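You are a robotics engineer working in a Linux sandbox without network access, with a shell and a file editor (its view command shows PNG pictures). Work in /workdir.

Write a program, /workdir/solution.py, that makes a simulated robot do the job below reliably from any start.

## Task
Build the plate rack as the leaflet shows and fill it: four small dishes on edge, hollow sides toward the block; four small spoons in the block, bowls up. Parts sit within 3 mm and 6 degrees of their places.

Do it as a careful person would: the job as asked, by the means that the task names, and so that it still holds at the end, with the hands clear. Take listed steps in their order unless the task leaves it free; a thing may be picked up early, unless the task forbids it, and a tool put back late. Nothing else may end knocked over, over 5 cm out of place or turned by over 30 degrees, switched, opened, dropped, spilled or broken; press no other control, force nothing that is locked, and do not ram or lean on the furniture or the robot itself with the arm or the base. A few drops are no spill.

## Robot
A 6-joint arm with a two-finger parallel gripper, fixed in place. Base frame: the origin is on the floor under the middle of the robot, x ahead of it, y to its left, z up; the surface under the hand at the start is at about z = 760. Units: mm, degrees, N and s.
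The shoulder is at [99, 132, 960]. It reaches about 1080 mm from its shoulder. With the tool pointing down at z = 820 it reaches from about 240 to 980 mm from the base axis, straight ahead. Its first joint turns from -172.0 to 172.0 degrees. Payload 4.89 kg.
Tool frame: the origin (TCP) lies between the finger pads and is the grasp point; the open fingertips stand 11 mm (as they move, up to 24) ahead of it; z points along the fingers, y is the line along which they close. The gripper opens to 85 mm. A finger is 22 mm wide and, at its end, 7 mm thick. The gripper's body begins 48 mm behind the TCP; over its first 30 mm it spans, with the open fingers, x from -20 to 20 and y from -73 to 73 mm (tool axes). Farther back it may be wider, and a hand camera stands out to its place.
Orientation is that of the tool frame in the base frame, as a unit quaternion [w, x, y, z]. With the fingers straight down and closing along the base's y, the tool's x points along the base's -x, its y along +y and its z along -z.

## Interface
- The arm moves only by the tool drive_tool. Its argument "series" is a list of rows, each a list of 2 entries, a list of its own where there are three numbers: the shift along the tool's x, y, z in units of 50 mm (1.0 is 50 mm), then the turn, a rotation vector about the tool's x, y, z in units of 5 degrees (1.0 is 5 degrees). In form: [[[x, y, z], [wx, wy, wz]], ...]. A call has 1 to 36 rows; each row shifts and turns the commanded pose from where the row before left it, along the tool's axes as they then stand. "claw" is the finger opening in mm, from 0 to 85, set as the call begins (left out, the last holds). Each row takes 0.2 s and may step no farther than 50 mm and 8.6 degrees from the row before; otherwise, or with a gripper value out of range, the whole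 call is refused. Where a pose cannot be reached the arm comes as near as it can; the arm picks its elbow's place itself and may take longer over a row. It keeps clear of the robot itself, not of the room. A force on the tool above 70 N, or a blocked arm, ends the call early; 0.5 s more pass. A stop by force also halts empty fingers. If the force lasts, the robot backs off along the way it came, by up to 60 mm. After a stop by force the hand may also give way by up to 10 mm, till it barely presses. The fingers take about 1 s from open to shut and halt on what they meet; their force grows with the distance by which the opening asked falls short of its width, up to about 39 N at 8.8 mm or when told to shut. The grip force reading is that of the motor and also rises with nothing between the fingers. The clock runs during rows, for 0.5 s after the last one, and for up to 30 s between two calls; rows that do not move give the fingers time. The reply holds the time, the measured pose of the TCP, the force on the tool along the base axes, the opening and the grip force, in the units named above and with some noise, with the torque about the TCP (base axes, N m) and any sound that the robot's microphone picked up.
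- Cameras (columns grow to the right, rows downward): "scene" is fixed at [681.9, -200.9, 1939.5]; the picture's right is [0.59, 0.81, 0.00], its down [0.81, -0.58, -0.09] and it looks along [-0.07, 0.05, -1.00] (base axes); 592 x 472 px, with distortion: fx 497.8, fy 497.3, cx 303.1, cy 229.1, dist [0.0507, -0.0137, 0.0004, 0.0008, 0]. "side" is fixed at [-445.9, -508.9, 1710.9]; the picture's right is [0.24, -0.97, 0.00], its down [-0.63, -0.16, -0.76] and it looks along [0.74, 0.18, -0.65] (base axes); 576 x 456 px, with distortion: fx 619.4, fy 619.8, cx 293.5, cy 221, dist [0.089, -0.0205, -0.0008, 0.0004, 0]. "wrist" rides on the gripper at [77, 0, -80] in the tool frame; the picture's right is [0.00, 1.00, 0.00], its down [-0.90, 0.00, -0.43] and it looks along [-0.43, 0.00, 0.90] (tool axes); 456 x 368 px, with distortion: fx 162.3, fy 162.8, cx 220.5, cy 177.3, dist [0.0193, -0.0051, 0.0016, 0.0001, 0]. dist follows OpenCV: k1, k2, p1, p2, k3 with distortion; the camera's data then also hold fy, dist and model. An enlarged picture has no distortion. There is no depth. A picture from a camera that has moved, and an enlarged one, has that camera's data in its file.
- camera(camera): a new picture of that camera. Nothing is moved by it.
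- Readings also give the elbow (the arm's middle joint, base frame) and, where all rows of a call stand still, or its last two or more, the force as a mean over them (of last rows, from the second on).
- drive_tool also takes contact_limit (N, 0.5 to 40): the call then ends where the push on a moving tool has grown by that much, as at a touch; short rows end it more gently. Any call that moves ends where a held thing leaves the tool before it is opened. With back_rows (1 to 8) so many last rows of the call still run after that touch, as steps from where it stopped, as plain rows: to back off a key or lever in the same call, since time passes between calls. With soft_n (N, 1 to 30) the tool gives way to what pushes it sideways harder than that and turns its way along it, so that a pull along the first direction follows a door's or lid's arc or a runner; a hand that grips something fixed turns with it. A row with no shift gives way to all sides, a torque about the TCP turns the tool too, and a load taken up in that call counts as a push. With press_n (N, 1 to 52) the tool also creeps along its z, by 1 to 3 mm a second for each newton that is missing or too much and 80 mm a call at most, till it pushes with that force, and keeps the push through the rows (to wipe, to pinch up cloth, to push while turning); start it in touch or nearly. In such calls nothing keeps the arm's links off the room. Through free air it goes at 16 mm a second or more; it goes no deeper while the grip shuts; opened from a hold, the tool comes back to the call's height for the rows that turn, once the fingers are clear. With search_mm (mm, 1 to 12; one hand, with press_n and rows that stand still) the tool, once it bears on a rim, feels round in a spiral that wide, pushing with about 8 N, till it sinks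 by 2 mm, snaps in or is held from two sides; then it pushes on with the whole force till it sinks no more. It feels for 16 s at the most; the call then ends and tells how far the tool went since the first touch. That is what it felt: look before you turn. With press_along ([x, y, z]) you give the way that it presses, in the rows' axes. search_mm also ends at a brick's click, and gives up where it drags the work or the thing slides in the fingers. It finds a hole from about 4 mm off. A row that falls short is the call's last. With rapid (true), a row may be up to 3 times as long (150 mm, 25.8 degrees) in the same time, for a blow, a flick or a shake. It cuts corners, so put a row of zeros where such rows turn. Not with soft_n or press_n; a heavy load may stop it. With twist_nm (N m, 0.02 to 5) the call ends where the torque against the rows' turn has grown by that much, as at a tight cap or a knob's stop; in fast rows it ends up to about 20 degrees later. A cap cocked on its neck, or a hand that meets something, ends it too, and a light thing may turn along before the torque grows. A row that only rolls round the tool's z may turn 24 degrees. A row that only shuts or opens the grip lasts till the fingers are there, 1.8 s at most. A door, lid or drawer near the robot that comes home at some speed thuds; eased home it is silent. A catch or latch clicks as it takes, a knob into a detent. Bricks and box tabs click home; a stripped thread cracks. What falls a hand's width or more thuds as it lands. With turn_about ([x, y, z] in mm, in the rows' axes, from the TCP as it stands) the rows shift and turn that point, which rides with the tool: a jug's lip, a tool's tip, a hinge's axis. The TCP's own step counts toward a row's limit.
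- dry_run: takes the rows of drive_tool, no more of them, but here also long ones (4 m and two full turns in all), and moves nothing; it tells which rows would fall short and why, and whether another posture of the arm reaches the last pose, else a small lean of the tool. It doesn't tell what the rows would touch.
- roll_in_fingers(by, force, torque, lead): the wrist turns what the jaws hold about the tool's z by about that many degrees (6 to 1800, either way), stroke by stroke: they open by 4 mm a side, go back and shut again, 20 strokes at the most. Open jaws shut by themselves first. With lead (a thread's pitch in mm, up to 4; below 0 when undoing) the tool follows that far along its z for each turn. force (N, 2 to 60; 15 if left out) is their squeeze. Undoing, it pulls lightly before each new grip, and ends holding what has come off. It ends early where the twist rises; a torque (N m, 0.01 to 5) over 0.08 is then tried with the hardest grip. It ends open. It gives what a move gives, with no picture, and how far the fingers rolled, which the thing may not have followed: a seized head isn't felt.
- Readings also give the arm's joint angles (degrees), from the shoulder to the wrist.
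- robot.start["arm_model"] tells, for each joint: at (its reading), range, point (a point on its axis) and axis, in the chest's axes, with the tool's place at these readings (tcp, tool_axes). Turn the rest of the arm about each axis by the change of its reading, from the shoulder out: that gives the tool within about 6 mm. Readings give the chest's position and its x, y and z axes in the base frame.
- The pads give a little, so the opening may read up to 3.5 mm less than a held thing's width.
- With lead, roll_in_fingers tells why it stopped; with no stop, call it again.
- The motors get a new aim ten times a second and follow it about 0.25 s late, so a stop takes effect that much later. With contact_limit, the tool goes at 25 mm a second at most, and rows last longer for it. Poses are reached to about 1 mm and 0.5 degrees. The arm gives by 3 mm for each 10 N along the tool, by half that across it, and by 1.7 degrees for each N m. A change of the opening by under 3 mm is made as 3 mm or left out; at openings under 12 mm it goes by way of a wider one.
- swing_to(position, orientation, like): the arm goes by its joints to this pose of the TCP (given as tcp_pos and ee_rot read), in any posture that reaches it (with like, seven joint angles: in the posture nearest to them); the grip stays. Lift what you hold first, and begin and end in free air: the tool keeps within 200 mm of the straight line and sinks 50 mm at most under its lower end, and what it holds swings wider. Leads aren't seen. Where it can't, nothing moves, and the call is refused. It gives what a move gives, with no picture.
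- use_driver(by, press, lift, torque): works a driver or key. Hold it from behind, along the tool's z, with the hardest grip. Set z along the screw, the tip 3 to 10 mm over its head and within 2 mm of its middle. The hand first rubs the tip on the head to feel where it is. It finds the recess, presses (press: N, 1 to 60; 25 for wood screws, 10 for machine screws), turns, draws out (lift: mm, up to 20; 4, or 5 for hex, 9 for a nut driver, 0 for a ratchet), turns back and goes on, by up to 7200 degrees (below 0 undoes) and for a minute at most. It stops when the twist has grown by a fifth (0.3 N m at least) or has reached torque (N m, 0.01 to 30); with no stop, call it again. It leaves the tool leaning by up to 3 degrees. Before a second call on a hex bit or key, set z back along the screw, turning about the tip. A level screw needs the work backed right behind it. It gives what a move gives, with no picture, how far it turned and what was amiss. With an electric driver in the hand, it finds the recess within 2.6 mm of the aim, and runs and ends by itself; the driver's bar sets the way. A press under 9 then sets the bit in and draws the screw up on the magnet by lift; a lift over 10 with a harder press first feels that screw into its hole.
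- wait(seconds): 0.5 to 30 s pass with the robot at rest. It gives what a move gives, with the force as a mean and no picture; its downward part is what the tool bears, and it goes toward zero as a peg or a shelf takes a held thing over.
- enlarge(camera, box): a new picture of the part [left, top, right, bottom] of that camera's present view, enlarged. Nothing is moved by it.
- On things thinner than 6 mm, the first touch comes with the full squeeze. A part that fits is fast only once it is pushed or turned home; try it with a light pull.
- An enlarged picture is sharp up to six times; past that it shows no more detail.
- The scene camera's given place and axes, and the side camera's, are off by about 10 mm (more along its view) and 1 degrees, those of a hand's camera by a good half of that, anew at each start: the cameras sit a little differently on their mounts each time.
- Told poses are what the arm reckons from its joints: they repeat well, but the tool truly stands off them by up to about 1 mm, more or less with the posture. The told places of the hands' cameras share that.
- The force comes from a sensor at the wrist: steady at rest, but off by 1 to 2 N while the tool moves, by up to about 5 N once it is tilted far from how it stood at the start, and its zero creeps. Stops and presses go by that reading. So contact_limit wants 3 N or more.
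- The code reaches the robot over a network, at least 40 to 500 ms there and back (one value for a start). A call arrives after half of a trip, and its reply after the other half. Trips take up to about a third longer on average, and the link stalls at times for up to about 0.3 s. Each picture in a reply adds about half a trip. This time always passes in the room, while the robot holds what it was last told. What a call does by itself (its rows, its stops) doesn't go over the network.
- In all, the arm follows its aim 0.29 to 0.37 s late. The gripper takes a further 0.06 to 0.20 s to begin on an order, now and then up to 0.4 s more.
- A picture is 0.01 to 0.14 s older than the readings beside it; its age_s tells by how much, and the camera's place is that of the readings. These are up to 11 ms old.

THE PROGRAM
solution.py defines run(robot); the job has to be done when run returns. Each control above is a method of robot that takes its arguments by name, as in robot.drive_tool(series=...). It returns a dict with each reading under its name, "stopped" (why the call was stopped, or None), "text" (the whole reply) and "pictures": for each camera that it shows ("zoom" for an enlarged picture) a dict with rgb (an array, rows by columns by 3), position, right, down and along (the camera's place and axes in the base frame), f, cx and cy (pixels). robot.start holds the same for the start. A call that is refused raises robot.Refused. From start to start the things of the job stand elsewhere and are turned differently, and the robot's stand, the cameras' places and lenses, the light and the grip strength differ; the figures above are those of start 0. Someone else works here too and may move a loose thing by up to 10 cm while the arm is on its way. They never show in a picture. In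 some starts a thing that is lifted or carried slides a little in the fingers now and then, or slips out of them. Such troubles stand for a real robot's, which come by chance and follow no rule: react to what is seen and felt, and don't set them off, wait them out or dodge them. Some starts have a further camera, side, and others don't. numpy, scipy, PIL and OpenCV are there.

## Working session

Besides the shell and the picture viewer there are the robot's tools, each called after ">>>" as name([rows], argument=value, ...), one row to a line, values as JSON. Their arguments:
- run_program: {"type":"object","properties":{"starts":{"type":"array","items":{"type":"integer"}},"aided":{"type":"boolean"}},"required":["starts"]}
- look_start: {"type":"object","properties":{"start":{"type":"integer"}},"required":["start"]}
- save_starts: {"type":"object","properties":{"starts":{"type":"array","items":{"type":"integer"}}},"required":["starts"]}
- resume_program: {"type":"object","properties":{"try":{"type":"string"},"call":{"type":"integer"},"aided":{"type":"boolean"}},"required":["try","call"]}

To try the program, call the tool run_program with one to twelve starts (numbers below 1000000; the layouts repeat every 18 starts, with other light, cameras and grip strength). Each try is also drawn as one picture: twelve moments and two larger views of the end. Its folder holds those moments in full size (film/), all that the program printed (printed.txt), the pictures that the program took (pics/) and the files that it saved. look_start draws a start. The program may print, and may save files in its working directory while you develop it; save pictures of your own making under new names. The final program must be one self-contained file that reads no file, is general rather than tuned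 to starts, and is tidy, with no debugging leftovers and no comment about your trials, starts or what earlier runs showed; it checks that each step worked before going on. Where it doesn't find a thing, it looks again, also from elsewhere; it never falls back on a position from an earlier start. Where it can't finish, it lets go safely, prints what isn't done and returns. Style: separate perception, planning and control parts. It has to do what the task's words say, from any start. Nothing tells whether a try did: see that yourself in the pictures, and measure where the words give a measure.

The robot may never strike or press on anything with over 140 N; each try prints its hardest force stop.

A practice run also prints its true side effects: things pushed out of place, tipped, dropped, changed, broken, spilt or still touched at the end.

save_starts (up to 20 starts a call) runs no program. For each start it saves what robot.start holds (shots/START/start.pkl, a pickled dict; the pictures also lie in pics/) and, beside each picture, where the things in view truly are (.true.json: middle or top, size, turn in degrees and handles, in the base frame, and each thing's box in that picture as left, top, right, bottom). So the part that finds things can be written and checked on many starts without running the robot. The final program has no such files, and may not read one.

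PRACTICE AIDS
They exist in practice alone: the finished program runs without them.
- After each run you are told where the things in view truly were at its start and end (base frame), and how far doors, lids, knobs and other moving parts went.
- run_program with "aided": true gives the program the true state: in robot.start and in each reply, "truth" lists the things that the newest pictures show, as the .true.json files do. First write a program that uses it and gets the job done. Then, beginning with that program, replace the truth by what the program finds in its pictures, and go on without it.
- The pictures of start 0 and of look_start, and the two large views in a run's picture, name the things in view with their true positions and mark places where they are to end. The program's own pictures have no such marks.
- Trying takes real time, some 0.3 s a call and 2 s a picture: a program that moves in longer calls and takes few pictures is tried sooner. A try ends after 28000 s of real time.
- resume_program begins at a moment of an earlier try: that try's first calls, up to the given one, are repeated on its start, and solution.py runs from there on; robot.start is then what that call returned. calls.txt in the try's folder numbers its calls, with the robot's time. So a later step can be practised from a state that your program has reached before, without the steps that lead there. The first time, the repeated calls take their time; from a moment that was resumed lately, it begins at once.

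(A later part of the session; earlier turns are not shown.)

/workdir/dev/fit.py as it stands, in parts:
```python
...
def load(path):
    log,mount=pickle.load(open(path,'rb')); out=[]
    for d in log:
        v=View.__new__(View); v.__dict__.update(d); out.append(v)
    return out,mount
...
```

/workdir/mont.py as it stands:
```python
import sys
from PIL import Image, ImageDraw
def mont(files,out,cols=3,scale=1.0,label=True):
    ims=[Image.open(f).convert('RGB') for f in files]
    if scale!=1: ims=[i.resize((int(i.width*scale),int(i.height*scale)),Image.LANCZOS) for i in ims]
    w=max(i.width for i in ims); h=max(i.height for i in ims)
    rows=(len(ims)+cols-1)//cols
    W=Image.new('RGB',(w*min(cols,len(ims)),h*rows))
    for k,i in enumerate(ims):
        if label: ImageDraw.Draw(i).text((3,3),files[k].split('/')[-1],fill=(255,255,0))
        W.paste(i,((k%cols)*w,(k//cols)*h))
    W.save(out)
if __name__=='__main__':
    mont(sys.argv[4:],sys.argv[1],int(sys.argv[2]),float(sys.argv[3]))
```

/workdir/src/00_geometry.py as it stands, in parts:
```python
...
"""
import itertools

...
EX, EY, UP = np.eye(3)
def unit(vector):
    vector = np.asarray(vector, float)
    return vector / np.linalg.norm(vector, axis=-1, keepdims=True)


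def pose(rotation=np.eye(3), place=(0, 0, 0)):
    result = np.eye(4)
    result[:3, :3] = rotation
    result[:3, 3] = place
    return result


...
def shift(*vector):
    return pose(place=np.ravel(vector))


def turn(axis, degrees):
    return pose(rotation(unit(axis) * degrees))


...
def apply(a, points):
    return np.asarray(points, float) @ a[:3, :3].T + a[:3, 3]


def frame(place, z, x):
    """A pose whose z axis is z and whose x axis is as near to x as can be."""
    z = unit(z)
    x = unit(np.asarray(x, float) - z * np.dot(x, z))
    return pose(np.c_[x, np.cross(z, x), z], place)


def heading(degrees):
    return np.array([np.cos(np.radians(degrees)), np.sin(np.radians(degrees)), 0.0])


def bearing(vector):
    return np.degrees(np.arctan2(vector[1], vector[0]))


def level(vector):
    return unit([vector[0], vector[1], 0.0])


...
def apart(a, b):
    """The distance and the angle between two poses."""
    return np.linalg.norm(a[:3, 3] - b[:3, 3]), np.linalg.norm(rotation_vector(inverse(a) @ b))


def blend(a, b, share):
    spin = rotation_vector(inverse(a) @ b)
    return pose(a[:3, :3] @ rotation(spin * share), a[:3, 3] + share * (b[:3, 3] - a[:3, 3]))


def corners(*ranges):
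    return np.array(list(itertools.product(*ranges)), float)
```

View /workdir/pics/a.png

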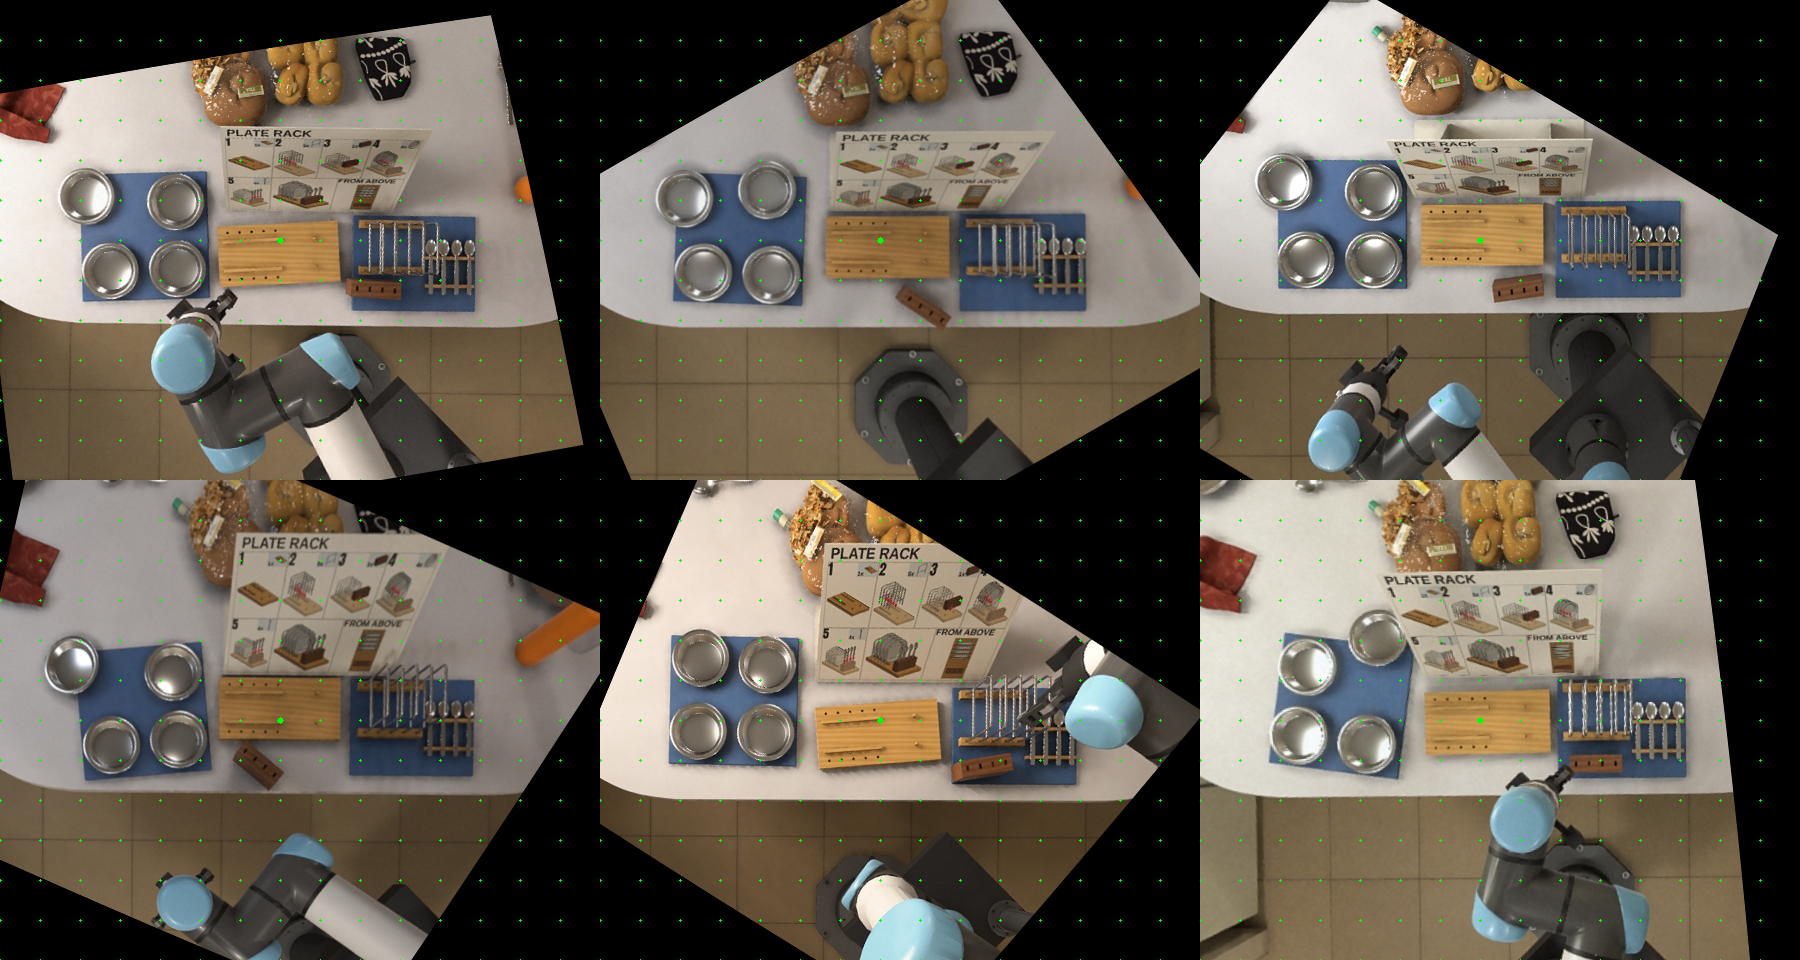

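```bash
cd /workdir && P=runs/002_start0/pics; python3 mont.py pics/a.png 4 0.8 $P/00[1-7]_zoom.png runs/011_start6/film/*0[89]*.png 2>&1 | tail -1; ls runs/011_start6/film
```

```text
00_0s.png
01_30s.png
02_46s.png
03_72s.png
04_99s.png
05_124s.png
06_151s.png
07_192s.png
08_240s.png
09_300s.png
10_353s.png
11_442s.png
```

View /workdir/pics/a.png

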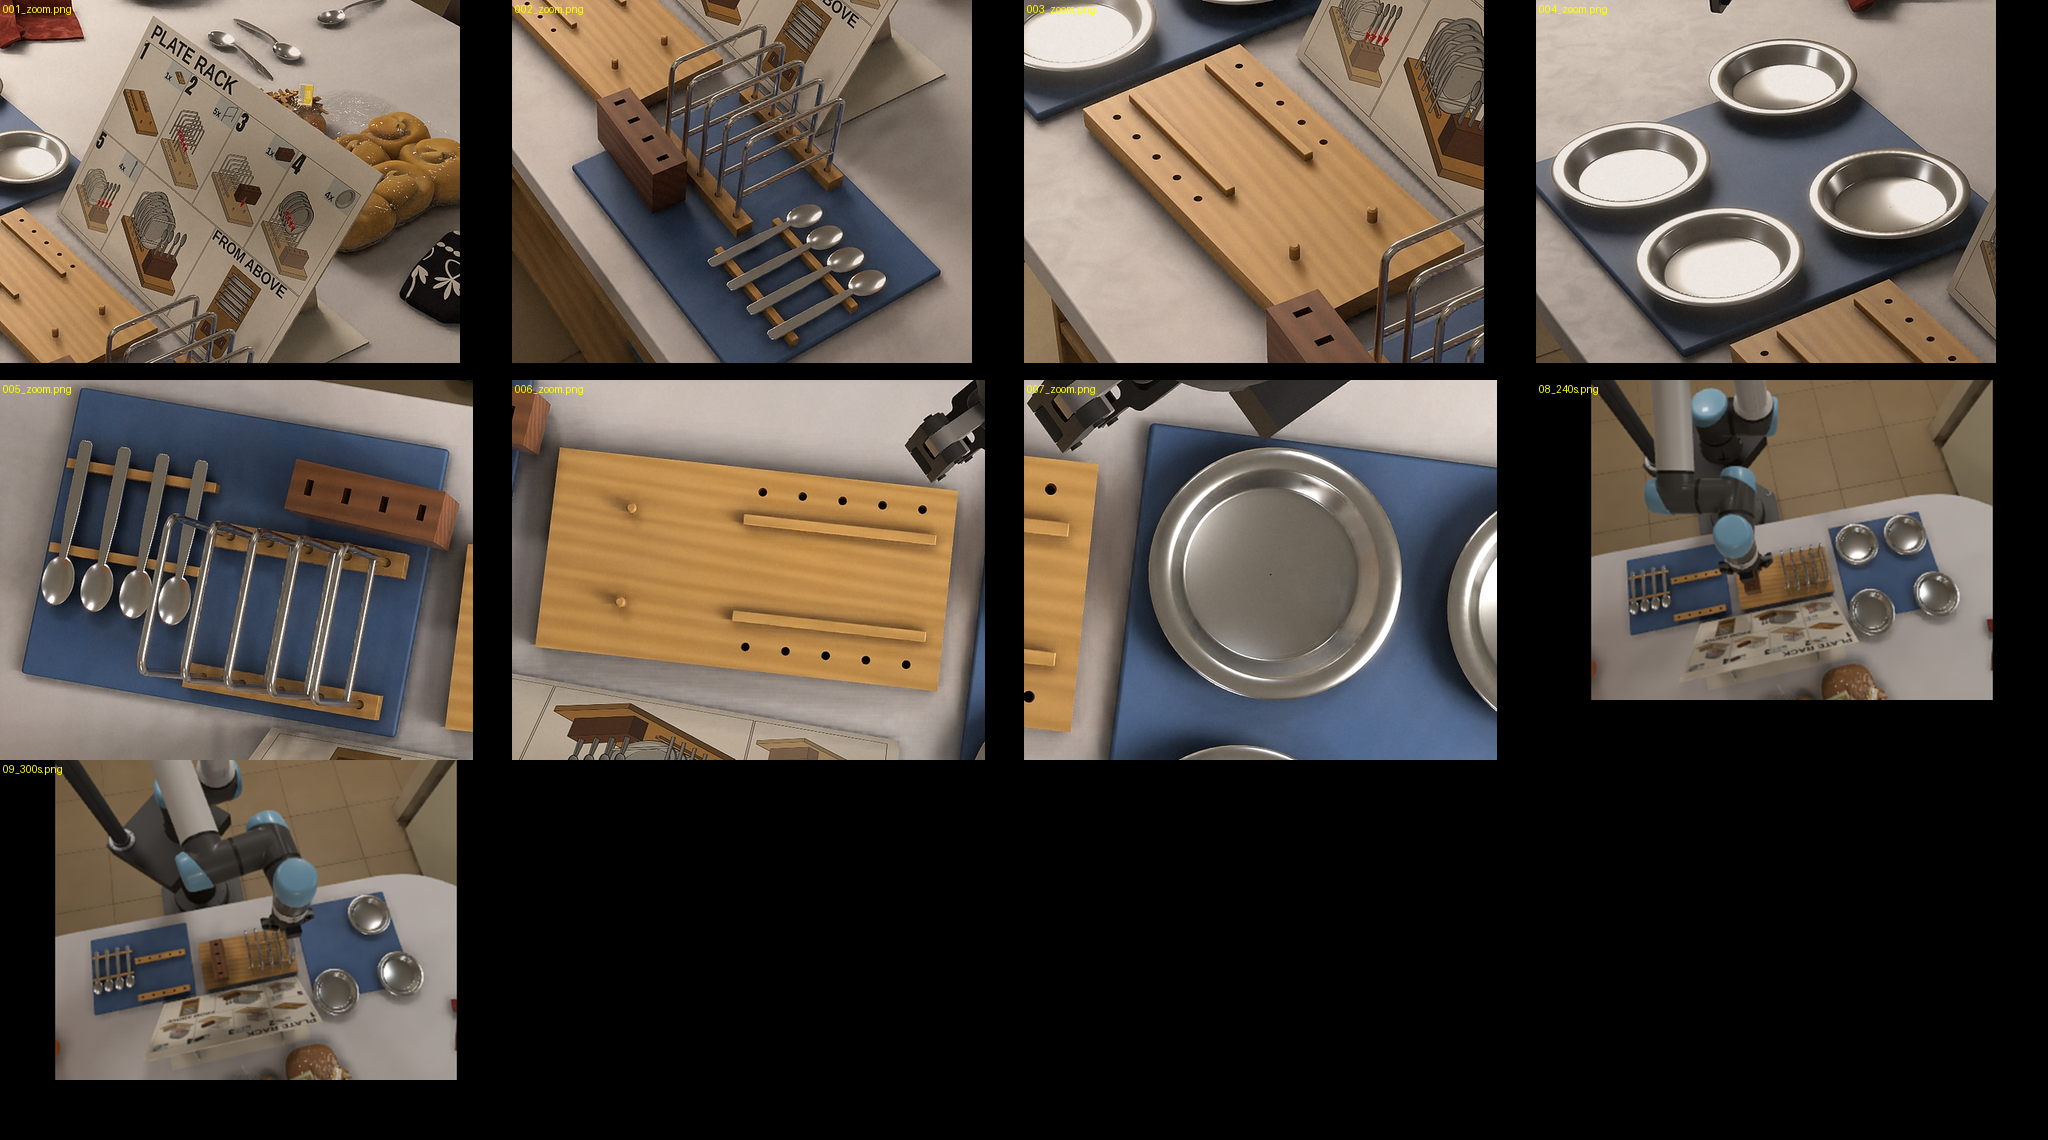

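```bash
cd /workdir && cat > src/10_parts.py <<'E'


# ----------------------------------------------------------------------------------------
# The parts: their outlines, their bulk and their places on the rack
# ----------------------------------------------------------------------------------------
# An outline has one row for each spot on an edge: place, direction, and a wire's radius.


def polyline(points, step, radius=0.0, closed=False):
    points, rows = np.asarray(points, float), []
    for a, b in zip(points, np.roll(points, -1, 0) if closed else points[1:]):
        count = max(1, round(np.linalg.norm(b - a) / step))
        rows += [np.r_[a + (b - a) * (i + 0.5) / count, unit(b - a), radius] for i in range(count)]
    return np.array(rows)


def arc(centre, first, second, count, begin=0, end=360, radius=0.0):
    """Part of the ellipse with the half axes first and second."""
    angles = np.radians(begin + (np.arange(count) + 0.5) / count * (end - begin))[:, None]
    cos, sin = np.cos(angles), np.sin(angles)
    return np.c_[centre + cos * first + sin * second, unit(cos * second - sin * first), np.full(count, radius)]


def rectangle(centre, half_x, half_y, step):
    signs = np.array([[-1, -1, 0], [1, -1, 0], [1, 1, 0], [-1, 1, 0]])
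    return polyline(centre + signs * [half_x, half_y, 0], step, closed=True)


def moved_outline(a, rows):
    return np.c_[apply(a, rows[:, :3]), rows[:, 3:6] @ a[:3, :3].T, rows[:, 6]]


def balls(points, radius):
    return np.c_[points, np.full(len(points), float(radius))]


class Solid(NamedTuple):
    """A box, or a cylinder about z if it is a disc."""
    pose: np.ndarray
    half: tuple
    disc: bool = False


class Kind(NamedTuple):
    name: str
    outline: np.ndarray
    solids: list
    balls: np.ndarray = np.zeros((0, 4))

    def hull(self, where, margin=0.0):
        """The corners of a box round a thing of this kind."""
        points = self.outline[:, :3]
        return apply(where, corners(*zip(points.min(0) - margin, points.max(0) + margin)))


# The base: origin in the middle of its top, x toward the dowels.
BASE_HEIGHT, HOLE_DEPTH, RAIL_HEIGHT = 20, 14, 8
DIVIDER_ROW = (-125, -95, -65, -35, -5)
HOLES = np.array([[x, y, 0.0] for y in (-58, 58) for x in DIVIDER_ROW])
BASE = Kind('base', rectangle((0, 0, 0), 150, 75, 9),
            [Solid(shift(0, 0, -10), (150, 75, 10))])

# A divider: origin in the middle of its top bar, x along the bar, legs down.
WIRE, LEG, CROSSBAR = 2.8, 127, 78
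LEG_TIPS = np.array([[-58, 0, -LEG], [58, 0, -LEG]], float)
DIVIDER = Kind('divider', np.r_[
    polyline([[-48, 0, 0], [48, 0, 0]], 5, WIRE),
    polyline([[-54, 0, -CROSSBAR], [54, 0, -CROSSBAR]], 6, WIRE),
    polyline([[-58, 0, -11], [-58, 0, 5 - LEG]], 6, WIRE),
    polyline([[58, 0, -11], [58, 0, 5 - LEG]], 6, WIRE),
    arc([48, 0, -10], 10 * EX, 10 * UP, 3, 0, 90, WIRE),
    arc([-48, 0, -10], 10 * EX, 10 * UP, 3, 90, 180, WIRE)],
    [Solid(shift(0, 0, -62), (61, 3, 65))],
    balls(corners([-58, -29, 0, 29, 58], [0], [0, -25, -50, -75, -100, -122]), 5))

# The block: origin in the middle of its top, x along its row of slots.
BLOCK_HEIGHT, SLOT_DEPTH = 60, 44
SLOT_ROW = (-45, -15, 15, 45)
DOWEL_HOLES = np.array([[-35, 0, -BLOCK_HEIGHT], [35, 0, -BLOCK_HEIGHT]], float)
BLOCK = Kind('block', np.concatenate(
    [rectangle((0, 0, 0), 60, 20, 4)] + [rectangle((x, 0, 0), 2.5, 6, 3) for x in SLOT_ROW]),
    [Solid(shift(0, 0, -30), (60, 20, 30))],
    balls(corners([-52, -26, 0, 26, 52], [-12, 12], [-8, -30, -52]), 12))

# A dish: origin in the middle of its rim, z out of the hollow.
RIM, BRIM, DISH_HEIGHT = 70.5, 58.5, 18
DISH = Kind('dish', arc([0, 0, -0.7], 69.8 * EX, 69.8 * EY, 90),
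            [Solid(shift(0, 0, -9), (RIM, RIM, 9), True)],
            np.r_[balls(arc([0, 0, -2], 66 * EX, 66 * EY, 20)[:, :3], 6),
                  balls(arc([0, 0, -10], 44 * EX, 44 * EY, 12)[:, :3], 10)])

# A spoon: origin in its middle, x toward the bowl, z across its flat.
SPOON_END = 68
SPOON = Kind('spoon', np.concatenate(
    [polyline([[30, 3.5 * s, 0], [-12, 5.5 * s, 0], [-65.5, 5.5 * s, 0], [-68, 3.5 * s, 0], [-68, 0, 0]], 3)
     for s in (1, -1)] + [arc([48.5, 0, 0], 19.5 * EX, 13 * EY, 28, -155, 155)]),
    [Solid(shift(-19, 0, 0), (49, 5.5, 1.5)), Solid(shift(48.5, 0, 0), (19.5, 13, 3))],
    np.r_[balls(corners(range(-63, 40, 14), [0], [0]), 6), balls(corners([42, 56], [0], [0]), 13)])

# The leaflet: origin in the middle of its foot, x to its right, y toward its back.
SHEET = turn(EX, 63.2)
LEAFLET = Kind('leaflet', moved_outline(SHEET, rectangle((0, 148.5, 0), 210, 148.5, 12)),
               [Solid(SHEET @ shift(0, 148.5, -3), (212, 150, 5)), Solid(shift(0, 170, 110), (210, 40, 110))])
E
cat > src/30_planning.py <<'E'


# ----------------------------------------------------------------------------------------
# Planning: the arm's postures, what is in its way, routes and grasps
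# ----------------------------------------------------------------------------------------

TOOL_DOWN = pose(np.diag([-1.0, 1.0, -1.0]))
FINGERTIP = 24.3


def beads(a, b, count, radius):
    return balls(np.linspace(a, b, count), radius)


def moved_balls(a, spheres):
    return np.c_[apply(a, spheres[:, :3]), spheres[:, 3]]


PALM = np.r_[beads([0, 0, -262], [0, 0, -92], 8, 43),
             beads([0, -48, -66], [0, 48, -66], 7, 23),
             beads([0, -22, -38], [0, 22, -38], 3, 17),
             beads([45, 0, -118], [80, 0, -92], 2, 32)]


def fingers(opening):
    return balls(corners([-5, 5], [-opening / 2 - 5, opening / 2 + 5], [-20, -8, 4, 16]), 8.5)


class Kinematics:
    """The arm with its elbow up, from the model that the robot gives of itself.

    A posture is told by four angles: the first joint, the wrist's pitch and roll, and the last joint.
    """

    def __init__(self, start):
        model = start['arm_model']
        chest = pose(np.array(start['chest axes']).T, start['chest position'])
        self.foot, shoulder, _, elbow, forearm, link, wrist = apply(chest, model['point'])
        left = chest[:3, :3] @ model['axis'][1]
        self.shoulder_side, self.elbow_side, self.wrist_side = np.array([shoulder, elbow, wrist]) @ left - self.foot @ left
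        self.upper_arm = np.linalg.norm(np.cross(elbow - shoulder, left))
        self.forearm = np.linalg.norm(np.cross(forearm - elbow, left))
        self.link = np.linalg.norm(wrist - link)
        self.hand = np.linalg.norm(apply(chest, model['tcp']) - wrist)
        self.low, self.high = np.delete(np.array(model['range']), 2, 0).T
        self.stand = [Solid(shift(self.foot - 50 * UP), (72, 72, 120), True),
                      Solid(shift(self.foot - [110, 0, 260]), (210, 130, 100))]

    @staticmethod
    def attitude(angles):
        swing, pitch, roll, spin = angles
        return turn(UP, swing) @ turn(EY, -pitch) @ turn(EX, roll) @ TOOL_DOWN @ turn(UP, spin)

    def posture(self, tool):
        """The four angles and the balls that cover the arm, or None if the pose is out of its range."""
        x, z = tool[:3, 0], tool[:3, 2]
        wrist = tool[:3, 3] - self.hand * z - self.foot
        reach = np.hypot(wrist[0], wrist[1])
        if reach < self.wrist_side + 40:
            return None
        swing = bearing(wrist) - np.degrees(np.arcsin(self.wrist_side / reach))
        ahead, left = heading(swing), heading(swing + 90)
        roll = np.degrees(np.arcsin(np.clip(z @ left, -1, 1)))
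        if abs(roll) > 70:
            return None
        link = unit(np.cross(z, left))
        pitch = bearing([link @ ahead, link[2]])
        spin = bearing([-link @ x, np.cross(link, z) @ x])
        joint = wrist - self.link * link
        span = np.hypot(joint @ ahead, joint[2])
        bend = (span ** 2 - self.upper_arm ** 2 - self.forearm ** 2) / (2 * self.upper_arm * self.forearm)
        if abs(bend) > np.cos(np.radians(16)):
            return None
        bend = np.arccos(bend)
        lean = np.arctan2(joint @ ahead, joint[2]) - np.arctan2(np.sin(bend), self.upper_arm / self.forearm + np.cos(bend))
        joints = np.array([swing, np.degrees(lean), np.degrees(bend), np.degrees(lean + bend) + pitch, 90 + roll, spin])
        if np.any(joints < self.low + 5) or np.any(joints > self.high - 5):
            return None
        elbow = self.upper_arm * (np.sin(lean) * ahead + np.cos(lean) * UP)
        end = joint - (self.wrist_side - self.elbow_side) * left
        limbs = np.r_[beads(self.shoulder_side * left, elbow + self.shoulder_side * left, 9, 55),
                      beads(elbow + self.elbow_side * left, end, 11, 43),
                      beads(end - 22 * left, joint, 5, 44),
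                      beads(joint - 22 * link, wrist, 4, 44)]
        return np.array([swing, pitch, roll, spin]), moved_balls(shift(self.foot), limbs)


def distances(spheres, solids):
    """How far each ball is from the nearest solid."""
    if not solids:
        return np.full(len(spheres), np.inf)
    poses = np.array([solid.pose for solid in solids])
    half = np.array([solid.half for solid in solids], float)
    discs = np.array([solid.disc for solid in solids])
    local = np.abs((spheres[:, :3] - poses[:, None, :3, 3]) @ poses[:, :3, :3])
    local[discs, :, 0] = np.hypot(local[discs, :, 0], local[discs, :, 1])
    local[discs, :, 1] = 0
    beyond = local - half[:, None]
    gaps = np.linalg.norm(np.maximum(beyond, 0), axis=2) + np.minimum(beyond.max(2), 0)
    return gaps.min(0) - spheres[:, 3]


def gap_between(first, second):
    apart_by = np.linalg.norm(first[:, None, :3] - second[None, :, :3], axis=2)
    return (apart_by - first[:, None, 3] - second[None, :, 3]).min()


class Planner:
    """Judges poses and finds routes among the solids that it is given."""

    def __init__(self, kinematics, solids):
        self.kinematics, self.solids = kinematics, solids

    def clearance(self, tool, extras=None):
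        """The least gap that the arm leaves, with further balls that ride with the tool."""
        posture = self.kinematics.posture(tool)
        if posture is None:
            return -np.inf
        limbs = posture[1]
        hand = moved_balls(tool, PALM if extras is None else np.r_[PALM, extras])
        return min(distances(np.r_[limbs[9:], hand], self.solids).min(),
                   distances(np.r_[limbs[16:], hand], self.kinematics.stand).min(),
                   gap_between(limbs[:20], hand[3:]),
                   gap_between(limbs[:9], np.r_[limbs[24:], hand[:3]]) + 10)

    def path(self, start, goal, height, bulge):
        """Poses that rise to the height, cross while the wrist turns, and sink, with eased corners."""
        ends = [self.kinematics.posture(tool) for tool in (start, goal)]
        a, b = start[:3, 3], goal[:3, 3]
        middle = (a + b) / 2 + bulge * level((a + b) / 2)
        spin = apart(start, goal)[1] if None in ends else np.abs(ends[1][0] - ends[0][0])[1:].sum()
        keys = np.array([[*a, 0], [*a[:2], max(height, a[2]), 0], [*middle[:2], max(height, middle[2]), 0.5],
                         [*b[:2], max(height, b[2]), 1], [*b, 1]])
        steps = np.diff(keys, axis=0)
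        times = np.r_[0, np.cumsum(np.maximum(np.linalg.norm(steps[:, :3], axis=1) / 38, steps[:, 3] * spin / 6))]
        marks = np.linspace(0, times[-1], int(np.ceil(times[-1])) + 1)
        keys = np.array([np.interp(marks, times + 1e-9 * np.arange(5), column) for column in keys.T]).T
        keys = ndimage.convolve1d(np.r_[keys, keys[-1:]], [0.25, 0.5, 0.25], axis=0, mode='nearest')
        poses = []
        for *place, share in keys:
            attitude = blend(start, goal, share) if None in ends else \
                self.kinematics.attitude(ends[0][0] + share * (ends[1][0] - ends[0][0]))
            poses.append(pose(attitude[:3, :3], place))
        return poses

    def routes(self, start, goal, extras):
        """Free routes between two poses, the short and roomy ones first."""
        limits = [self.clearance(tool, extras) for tool in (start, goal)]
        if limits[1] < 0:
            return
        top = max(start[2, 3], goal[2, 3])
        shapes = [(-np.inf, 0)] + [(top + rise, bulge) for bulge in (0, -90, 90) for rise in (0, 40, 80, 130, 200, 300)]
        tight = []
        for shape in shapes:
            poses = self.path(start, goal, *shape)
            ends = [np.array([apart(end, tool) @ np.array([1, 2]) for tool in poses]) for end in (start, goal)]
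            wanted = np.minimum(30, np.minimum(limits[0] + ends[0] / 4, limits[1] + ends[1] / 4) - 2)
            gaps = np.array([self.clearance(tool, extras) for tool in poses])
            if np.all(gaps >= wanted):
                yield poses
            elif np.all(gaps >= np.minimum(wanted, 10)):
                tight.append(poses)
        yield from tight
E
sed -i 's/^import itertools$/import itertools\nfrom typing import NamedTuple/' src/00_geometry.py
cat > dev/feas.py <<'E'
import pickle,json,glob,sys
for f in ('00_geometry','10_parts','30_planning'): exec(open(f'src/{f}.py').read())
np.set_printoptions(precision=1,suppress=True,linewidth=200)
U=unit([-1,-1,0]); V=unit([1,-1,0])
st=pickle.load(open('shots/0/start.pkl','rb')); kin=Kinematics(st)
def truth(s):
    out={}
    for f in glob.glob(f'shots/{s}/pics/*.true.json'):
        for t in json.load(open(f))['things']: out[(t['name'],tuple(t['centre']))]=t
    return list(out.values())
def placed(kind,T): return [s._replace(pose=T@s.pose) for s in kind.solids]
if __name__=='__main__':
    from scipy.spatial.transform import Rotation
    for s in (0,1,5):
        st=pickle.load(open(f'shots/{s}/start.pkl','rb')); w,x,y,z=st['ee_rot']; T=pose(Rotation.from_quat([x,y,z,w]).as_matrix(),st['tcp_pos'])
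        an,l=kin.posture(T); print(an,st['joint angles'],l[9],st['elbow'],apart(pose(T[:3,:3]),kin.attitude(an)))
    T=frame([500,-200,900],[.3,.4,-.8],[1,2,0]); an,l=kin.posture(T); print(an,apart(pose(T[:3,:3]),kin.attitude(an)))
    for u0 in (-106,-7,93):
      for v0 in (550,600,700):
        o=(u0-213)*U+v0*V+[0,0,760]
        B=frame(o+[0,0,20]+(-20*V if v0==550 else 0),UP,U)
        sol=[Solid(shift(0,0,668),(3000,3000,100))]+placed(LEAFLET,frame(o+69*U+89*V,UP,U))+placed(BASE,B)+[Solid(shift(o+625*U+151*V+125*UP),(40,40,125),True)]
        sol+=[Solid(B@shift(-65,0,70),(66,71,71))]+placed(BLOCK,B@shift(90,0,60)@turn(UP,90))
        pl=Planner(kin,sol); print(u0,v0)
        for t in (40,50,60,65,70):
            H=frame([-26,0,0],-UP,-EX)@turn(EY,t)@shift(0,0,-FINGERTIP)
            if H[0,2]>0: H=frame([-26,0,0],-UP,-EX)@turn(EY,-t)@shift(0,0,-FINGERTIP)
            picks=[pl.clearance(frame(o+u*U-46*V+18.5*UP,UP,V)@H) for u in (373,405,437,469)]
            pls=[[pl.clearance(frame(B[:3,3]+90*U+v*V+(60+68-32)*UP,sg*V,UP)@H) for v in (-45,-15,15,45)] for sg in (-1,1)]
            print('  ',t,np.array(picks),np.array(pls[0]),np.array(pls[1]))
E
python3 dev/feas.py
```

```text
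[-16.5  -0.1  -0.  -16.5] [-16.5, 9.9, 0.0, 86.2, 96.0, 90.0, -16.6] [ 116.8   -9.5 1381.2   43. ] [132.0, -14.0, 1378.9] (np.float64(0.0), np.float64(2.629883296585028e-15))
[-80.1   0.    0.  -79.8] [-80.1, 15.4, 0.0, 91.1, 106.4, 90.0, -79.9] [  86.9 -113.7 1368.7   43. ] [85.9, -110.1, 1370.1] (np.float64(0.0), np.float64(7.751377924980737e-15))
[-6.9 -0.1  0.1 -6.8] [-6.9, 0.9, 0.0, 105.7, 106.6, 89.9, -6.8] [  72.2    5.7 1384.9   43. ] [68.1, 5.9, 1385.1] (np.float64(0.0), np.float64(3.2985338566364762e-15))
[-49.8  -8.   31.1  62.7] (np.float64(0.0), np.float64(4.881410641964607e-15))
-106 550
   40 [41.2 39.5 36.4 33.8] [20.4 20.1 18.  10.6] [-inf -inf -inf -inf]
   50 [33.5 33.5 33.5 33.5] [29.  18.1 18.  18. ] [-inf -inf -inf -inf]
   60 [24.6 24.6 24.6 24.6] [22.8 18.6 18.6 18.6] [-inf -inf -inf -inf]
   65 [16.7 16.7 16.7 16.7] [21.1 19.4 19.4 19.4] [-inf -inf -inf -inf]
   70 [7.3 7.3 7.3 7.3] [20.6 20.3 20.3 20.3] [-inf -inf -inf -inf]
-106 600
   40 [41.2 41.2 38.9 36.2] [20.2 20.1 18.  10.6] [-inf -inf -inf -inf]
   50 [33.5 33.5 33.5 33.5] [29.  18.1 18.  18. ] [-inf -inf -inf -inf]
   60 [24.6 24.6 24.6 24.6] [22.8 18.6 18.6 18.6] [-inf -inf -inf -inf]
   65 [16.7 16.7 16.7 16.7] [21.1 19.4 19.4 19.4] [-inf -inf -inf -inf]
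   70 [7.3 7.3 7.3 7.3] [20.6 20.3 20.3 20.3] [-inf -inf -inf -inf]
-106 700
   40 [41.2 41.2 41.2 40.5] [20.  20.  18.  10.6] [-inf -inf -inf -inf]
   50 [33.5 33.5 33.5 33.5] [29.  18.1 18.  18. ] [-inf -inf -inf -inf]
   60 [24.6 24.6 24.6 24.6] [22.8 18.6 18.6 18.6] [-inf -inf -inf -inf]
   65 [16.7 16.7 16.7 16.7] [21.1 19.4 19.4 19.4] [-inf -inf -inf -inf]
   70 [7.3 7.3 7.3 7.3] [20.6 20.3 20.3 20.3] [-inf -inf -inf -inf]
-7 550
   40 [33.6 31.4 29.5 28.1] [-17.8  10.5  18.   10.6] [-inf -inf -inf -inf]
   50 [33.5 31.6 29.4 27.5] [18.9 18.1 18.  18. ] [-inf -inf -inf -inf]
   60 [24.6 24.6 24.6 24.6] [22.8 18.6 18.6 18.6] [-inf -inf -inf -inf]
   65 [16.7 16.7 16.7 16.7] [21.1 19.4 19.4 19.4] [-inf -inf -inf -inf]
   70 [7.3 7.3 7.3 7.3] [20.6 20.3 20.3 20.3] [-inf -inf -inf -inf]
-7 600
   40 [36.  33.6 31.6 29.9] [20.1 20.1 18.  10.6] [-inf -inf -inf -inf]
   50 [33.5 33.5 31.8 29.7] [29.  18.1 18.  18. ] [-inf -inf -inf -inf]
   60 [24.6 24.6 24.6 24.6] [22.8 18.6 18.6 18.6] [-inf -inf -inf -inf]
   65 [16.7 16.7 16.7 16.7] [21.1 19.4 19.4 19.4] [-inf -inf -inf -inf]
   70 [7.3 7.3 7.3 7.3] [20.6 20.3 20.3 20.3] [-inf -inf -inf -inf]
-7 700
   40 [40.3 37.8 35.7 33.7] [20.  19.9 18.  10.6] [-inf -inf -inf -inf]
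   50 [33.5 33.5 33.5 33.5] [29.  18.1 18.  18. ] [-inf -inf -inf -inf]
   60 [24.6 24.6 24.6 24.6] [22.8 18.6 18.6 18.6] [-inf -inf -inf -inf]
   65 [16.7 16.7 16.7 16.7] [21.1 19.4 19.4 19.4] [-inf -inf -inf -inf]
   70 [7.3 7.3 7.3 7.3] [20.6 20.3 20.3 20.3] [-inf -inf -inf -inf]
93 550
   40 [28.  26.9 26.2 25.8] [-8.9 15.3 18.  10.6] [-inf -inf -inf -inf]
   50 [27.3 25.9 24.7 23.9] [23.1 18.1 18.  18. ] [ 18.   12.8 -14.  -33.3]
   60 [24.6 24.6 24.6 24. ] [22.8 18.6 18.6 18.6] [ 18.6  18.6   4.1 -22.7]
   65 [16.7 16.7 16.7 16.7] [21.1 19.4 19.4 19.4] [ 19.4  19.4  14.2 -12.6]
   70 [7.3 7.3 7.3 7.3] [20.6 20.3 20.3 20.3] [20.3 20.3 20.3 -2. ]
93 600
   40 [29.7 28.4 27.3 26.6] [23.8 20.1 18.  10.6] [-inf -inf -inf -inf]
   50 [29.5 27.8 26.4 25.2] [29.  18.1 18.  18. ] [ 18.  -5. -inf -inf]
   60 [24.6 24.6 24.6 24.6] [22.8 18.6 18.6 18.6] [ 18.6  13.  -13.7 -33.5]
   65 [16.7 16.7 16.7 16.7] [21.1 19.4 19.4 19.4] [ 19.4  19.4  -3.7 -30.5]
   70 [7.3 7.3 7.3 7.3] [20.6 20.3 20.3 20.3] [ 20.3  20.3   7.  -19.8]
93 700
   40 [33.5 31.8 30.3 29.1] [22.2 20.1 18.  10.6] [-inf -inf -inf -inf]
   50 [33.5 31.8 30.1 28.5] [29.  18.1 18.  18. ] [-inf -inf -inf -inf]
   60 [24.6 24.6 24.6 24.6] [22.8 18.6 18.6 18.6] [18.6 13.  -inf -inf]
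   65 [16.7 16.7 16.7 16.7] [21.1 19.4 19.4 19.4] [19.4 19.4 -3.7 -inf]
   70 [7.3 7.3 7.3 7.3] [20.6 20.3 20.3 20.3] [ 20.3  20.3   7.  -19.8]
```

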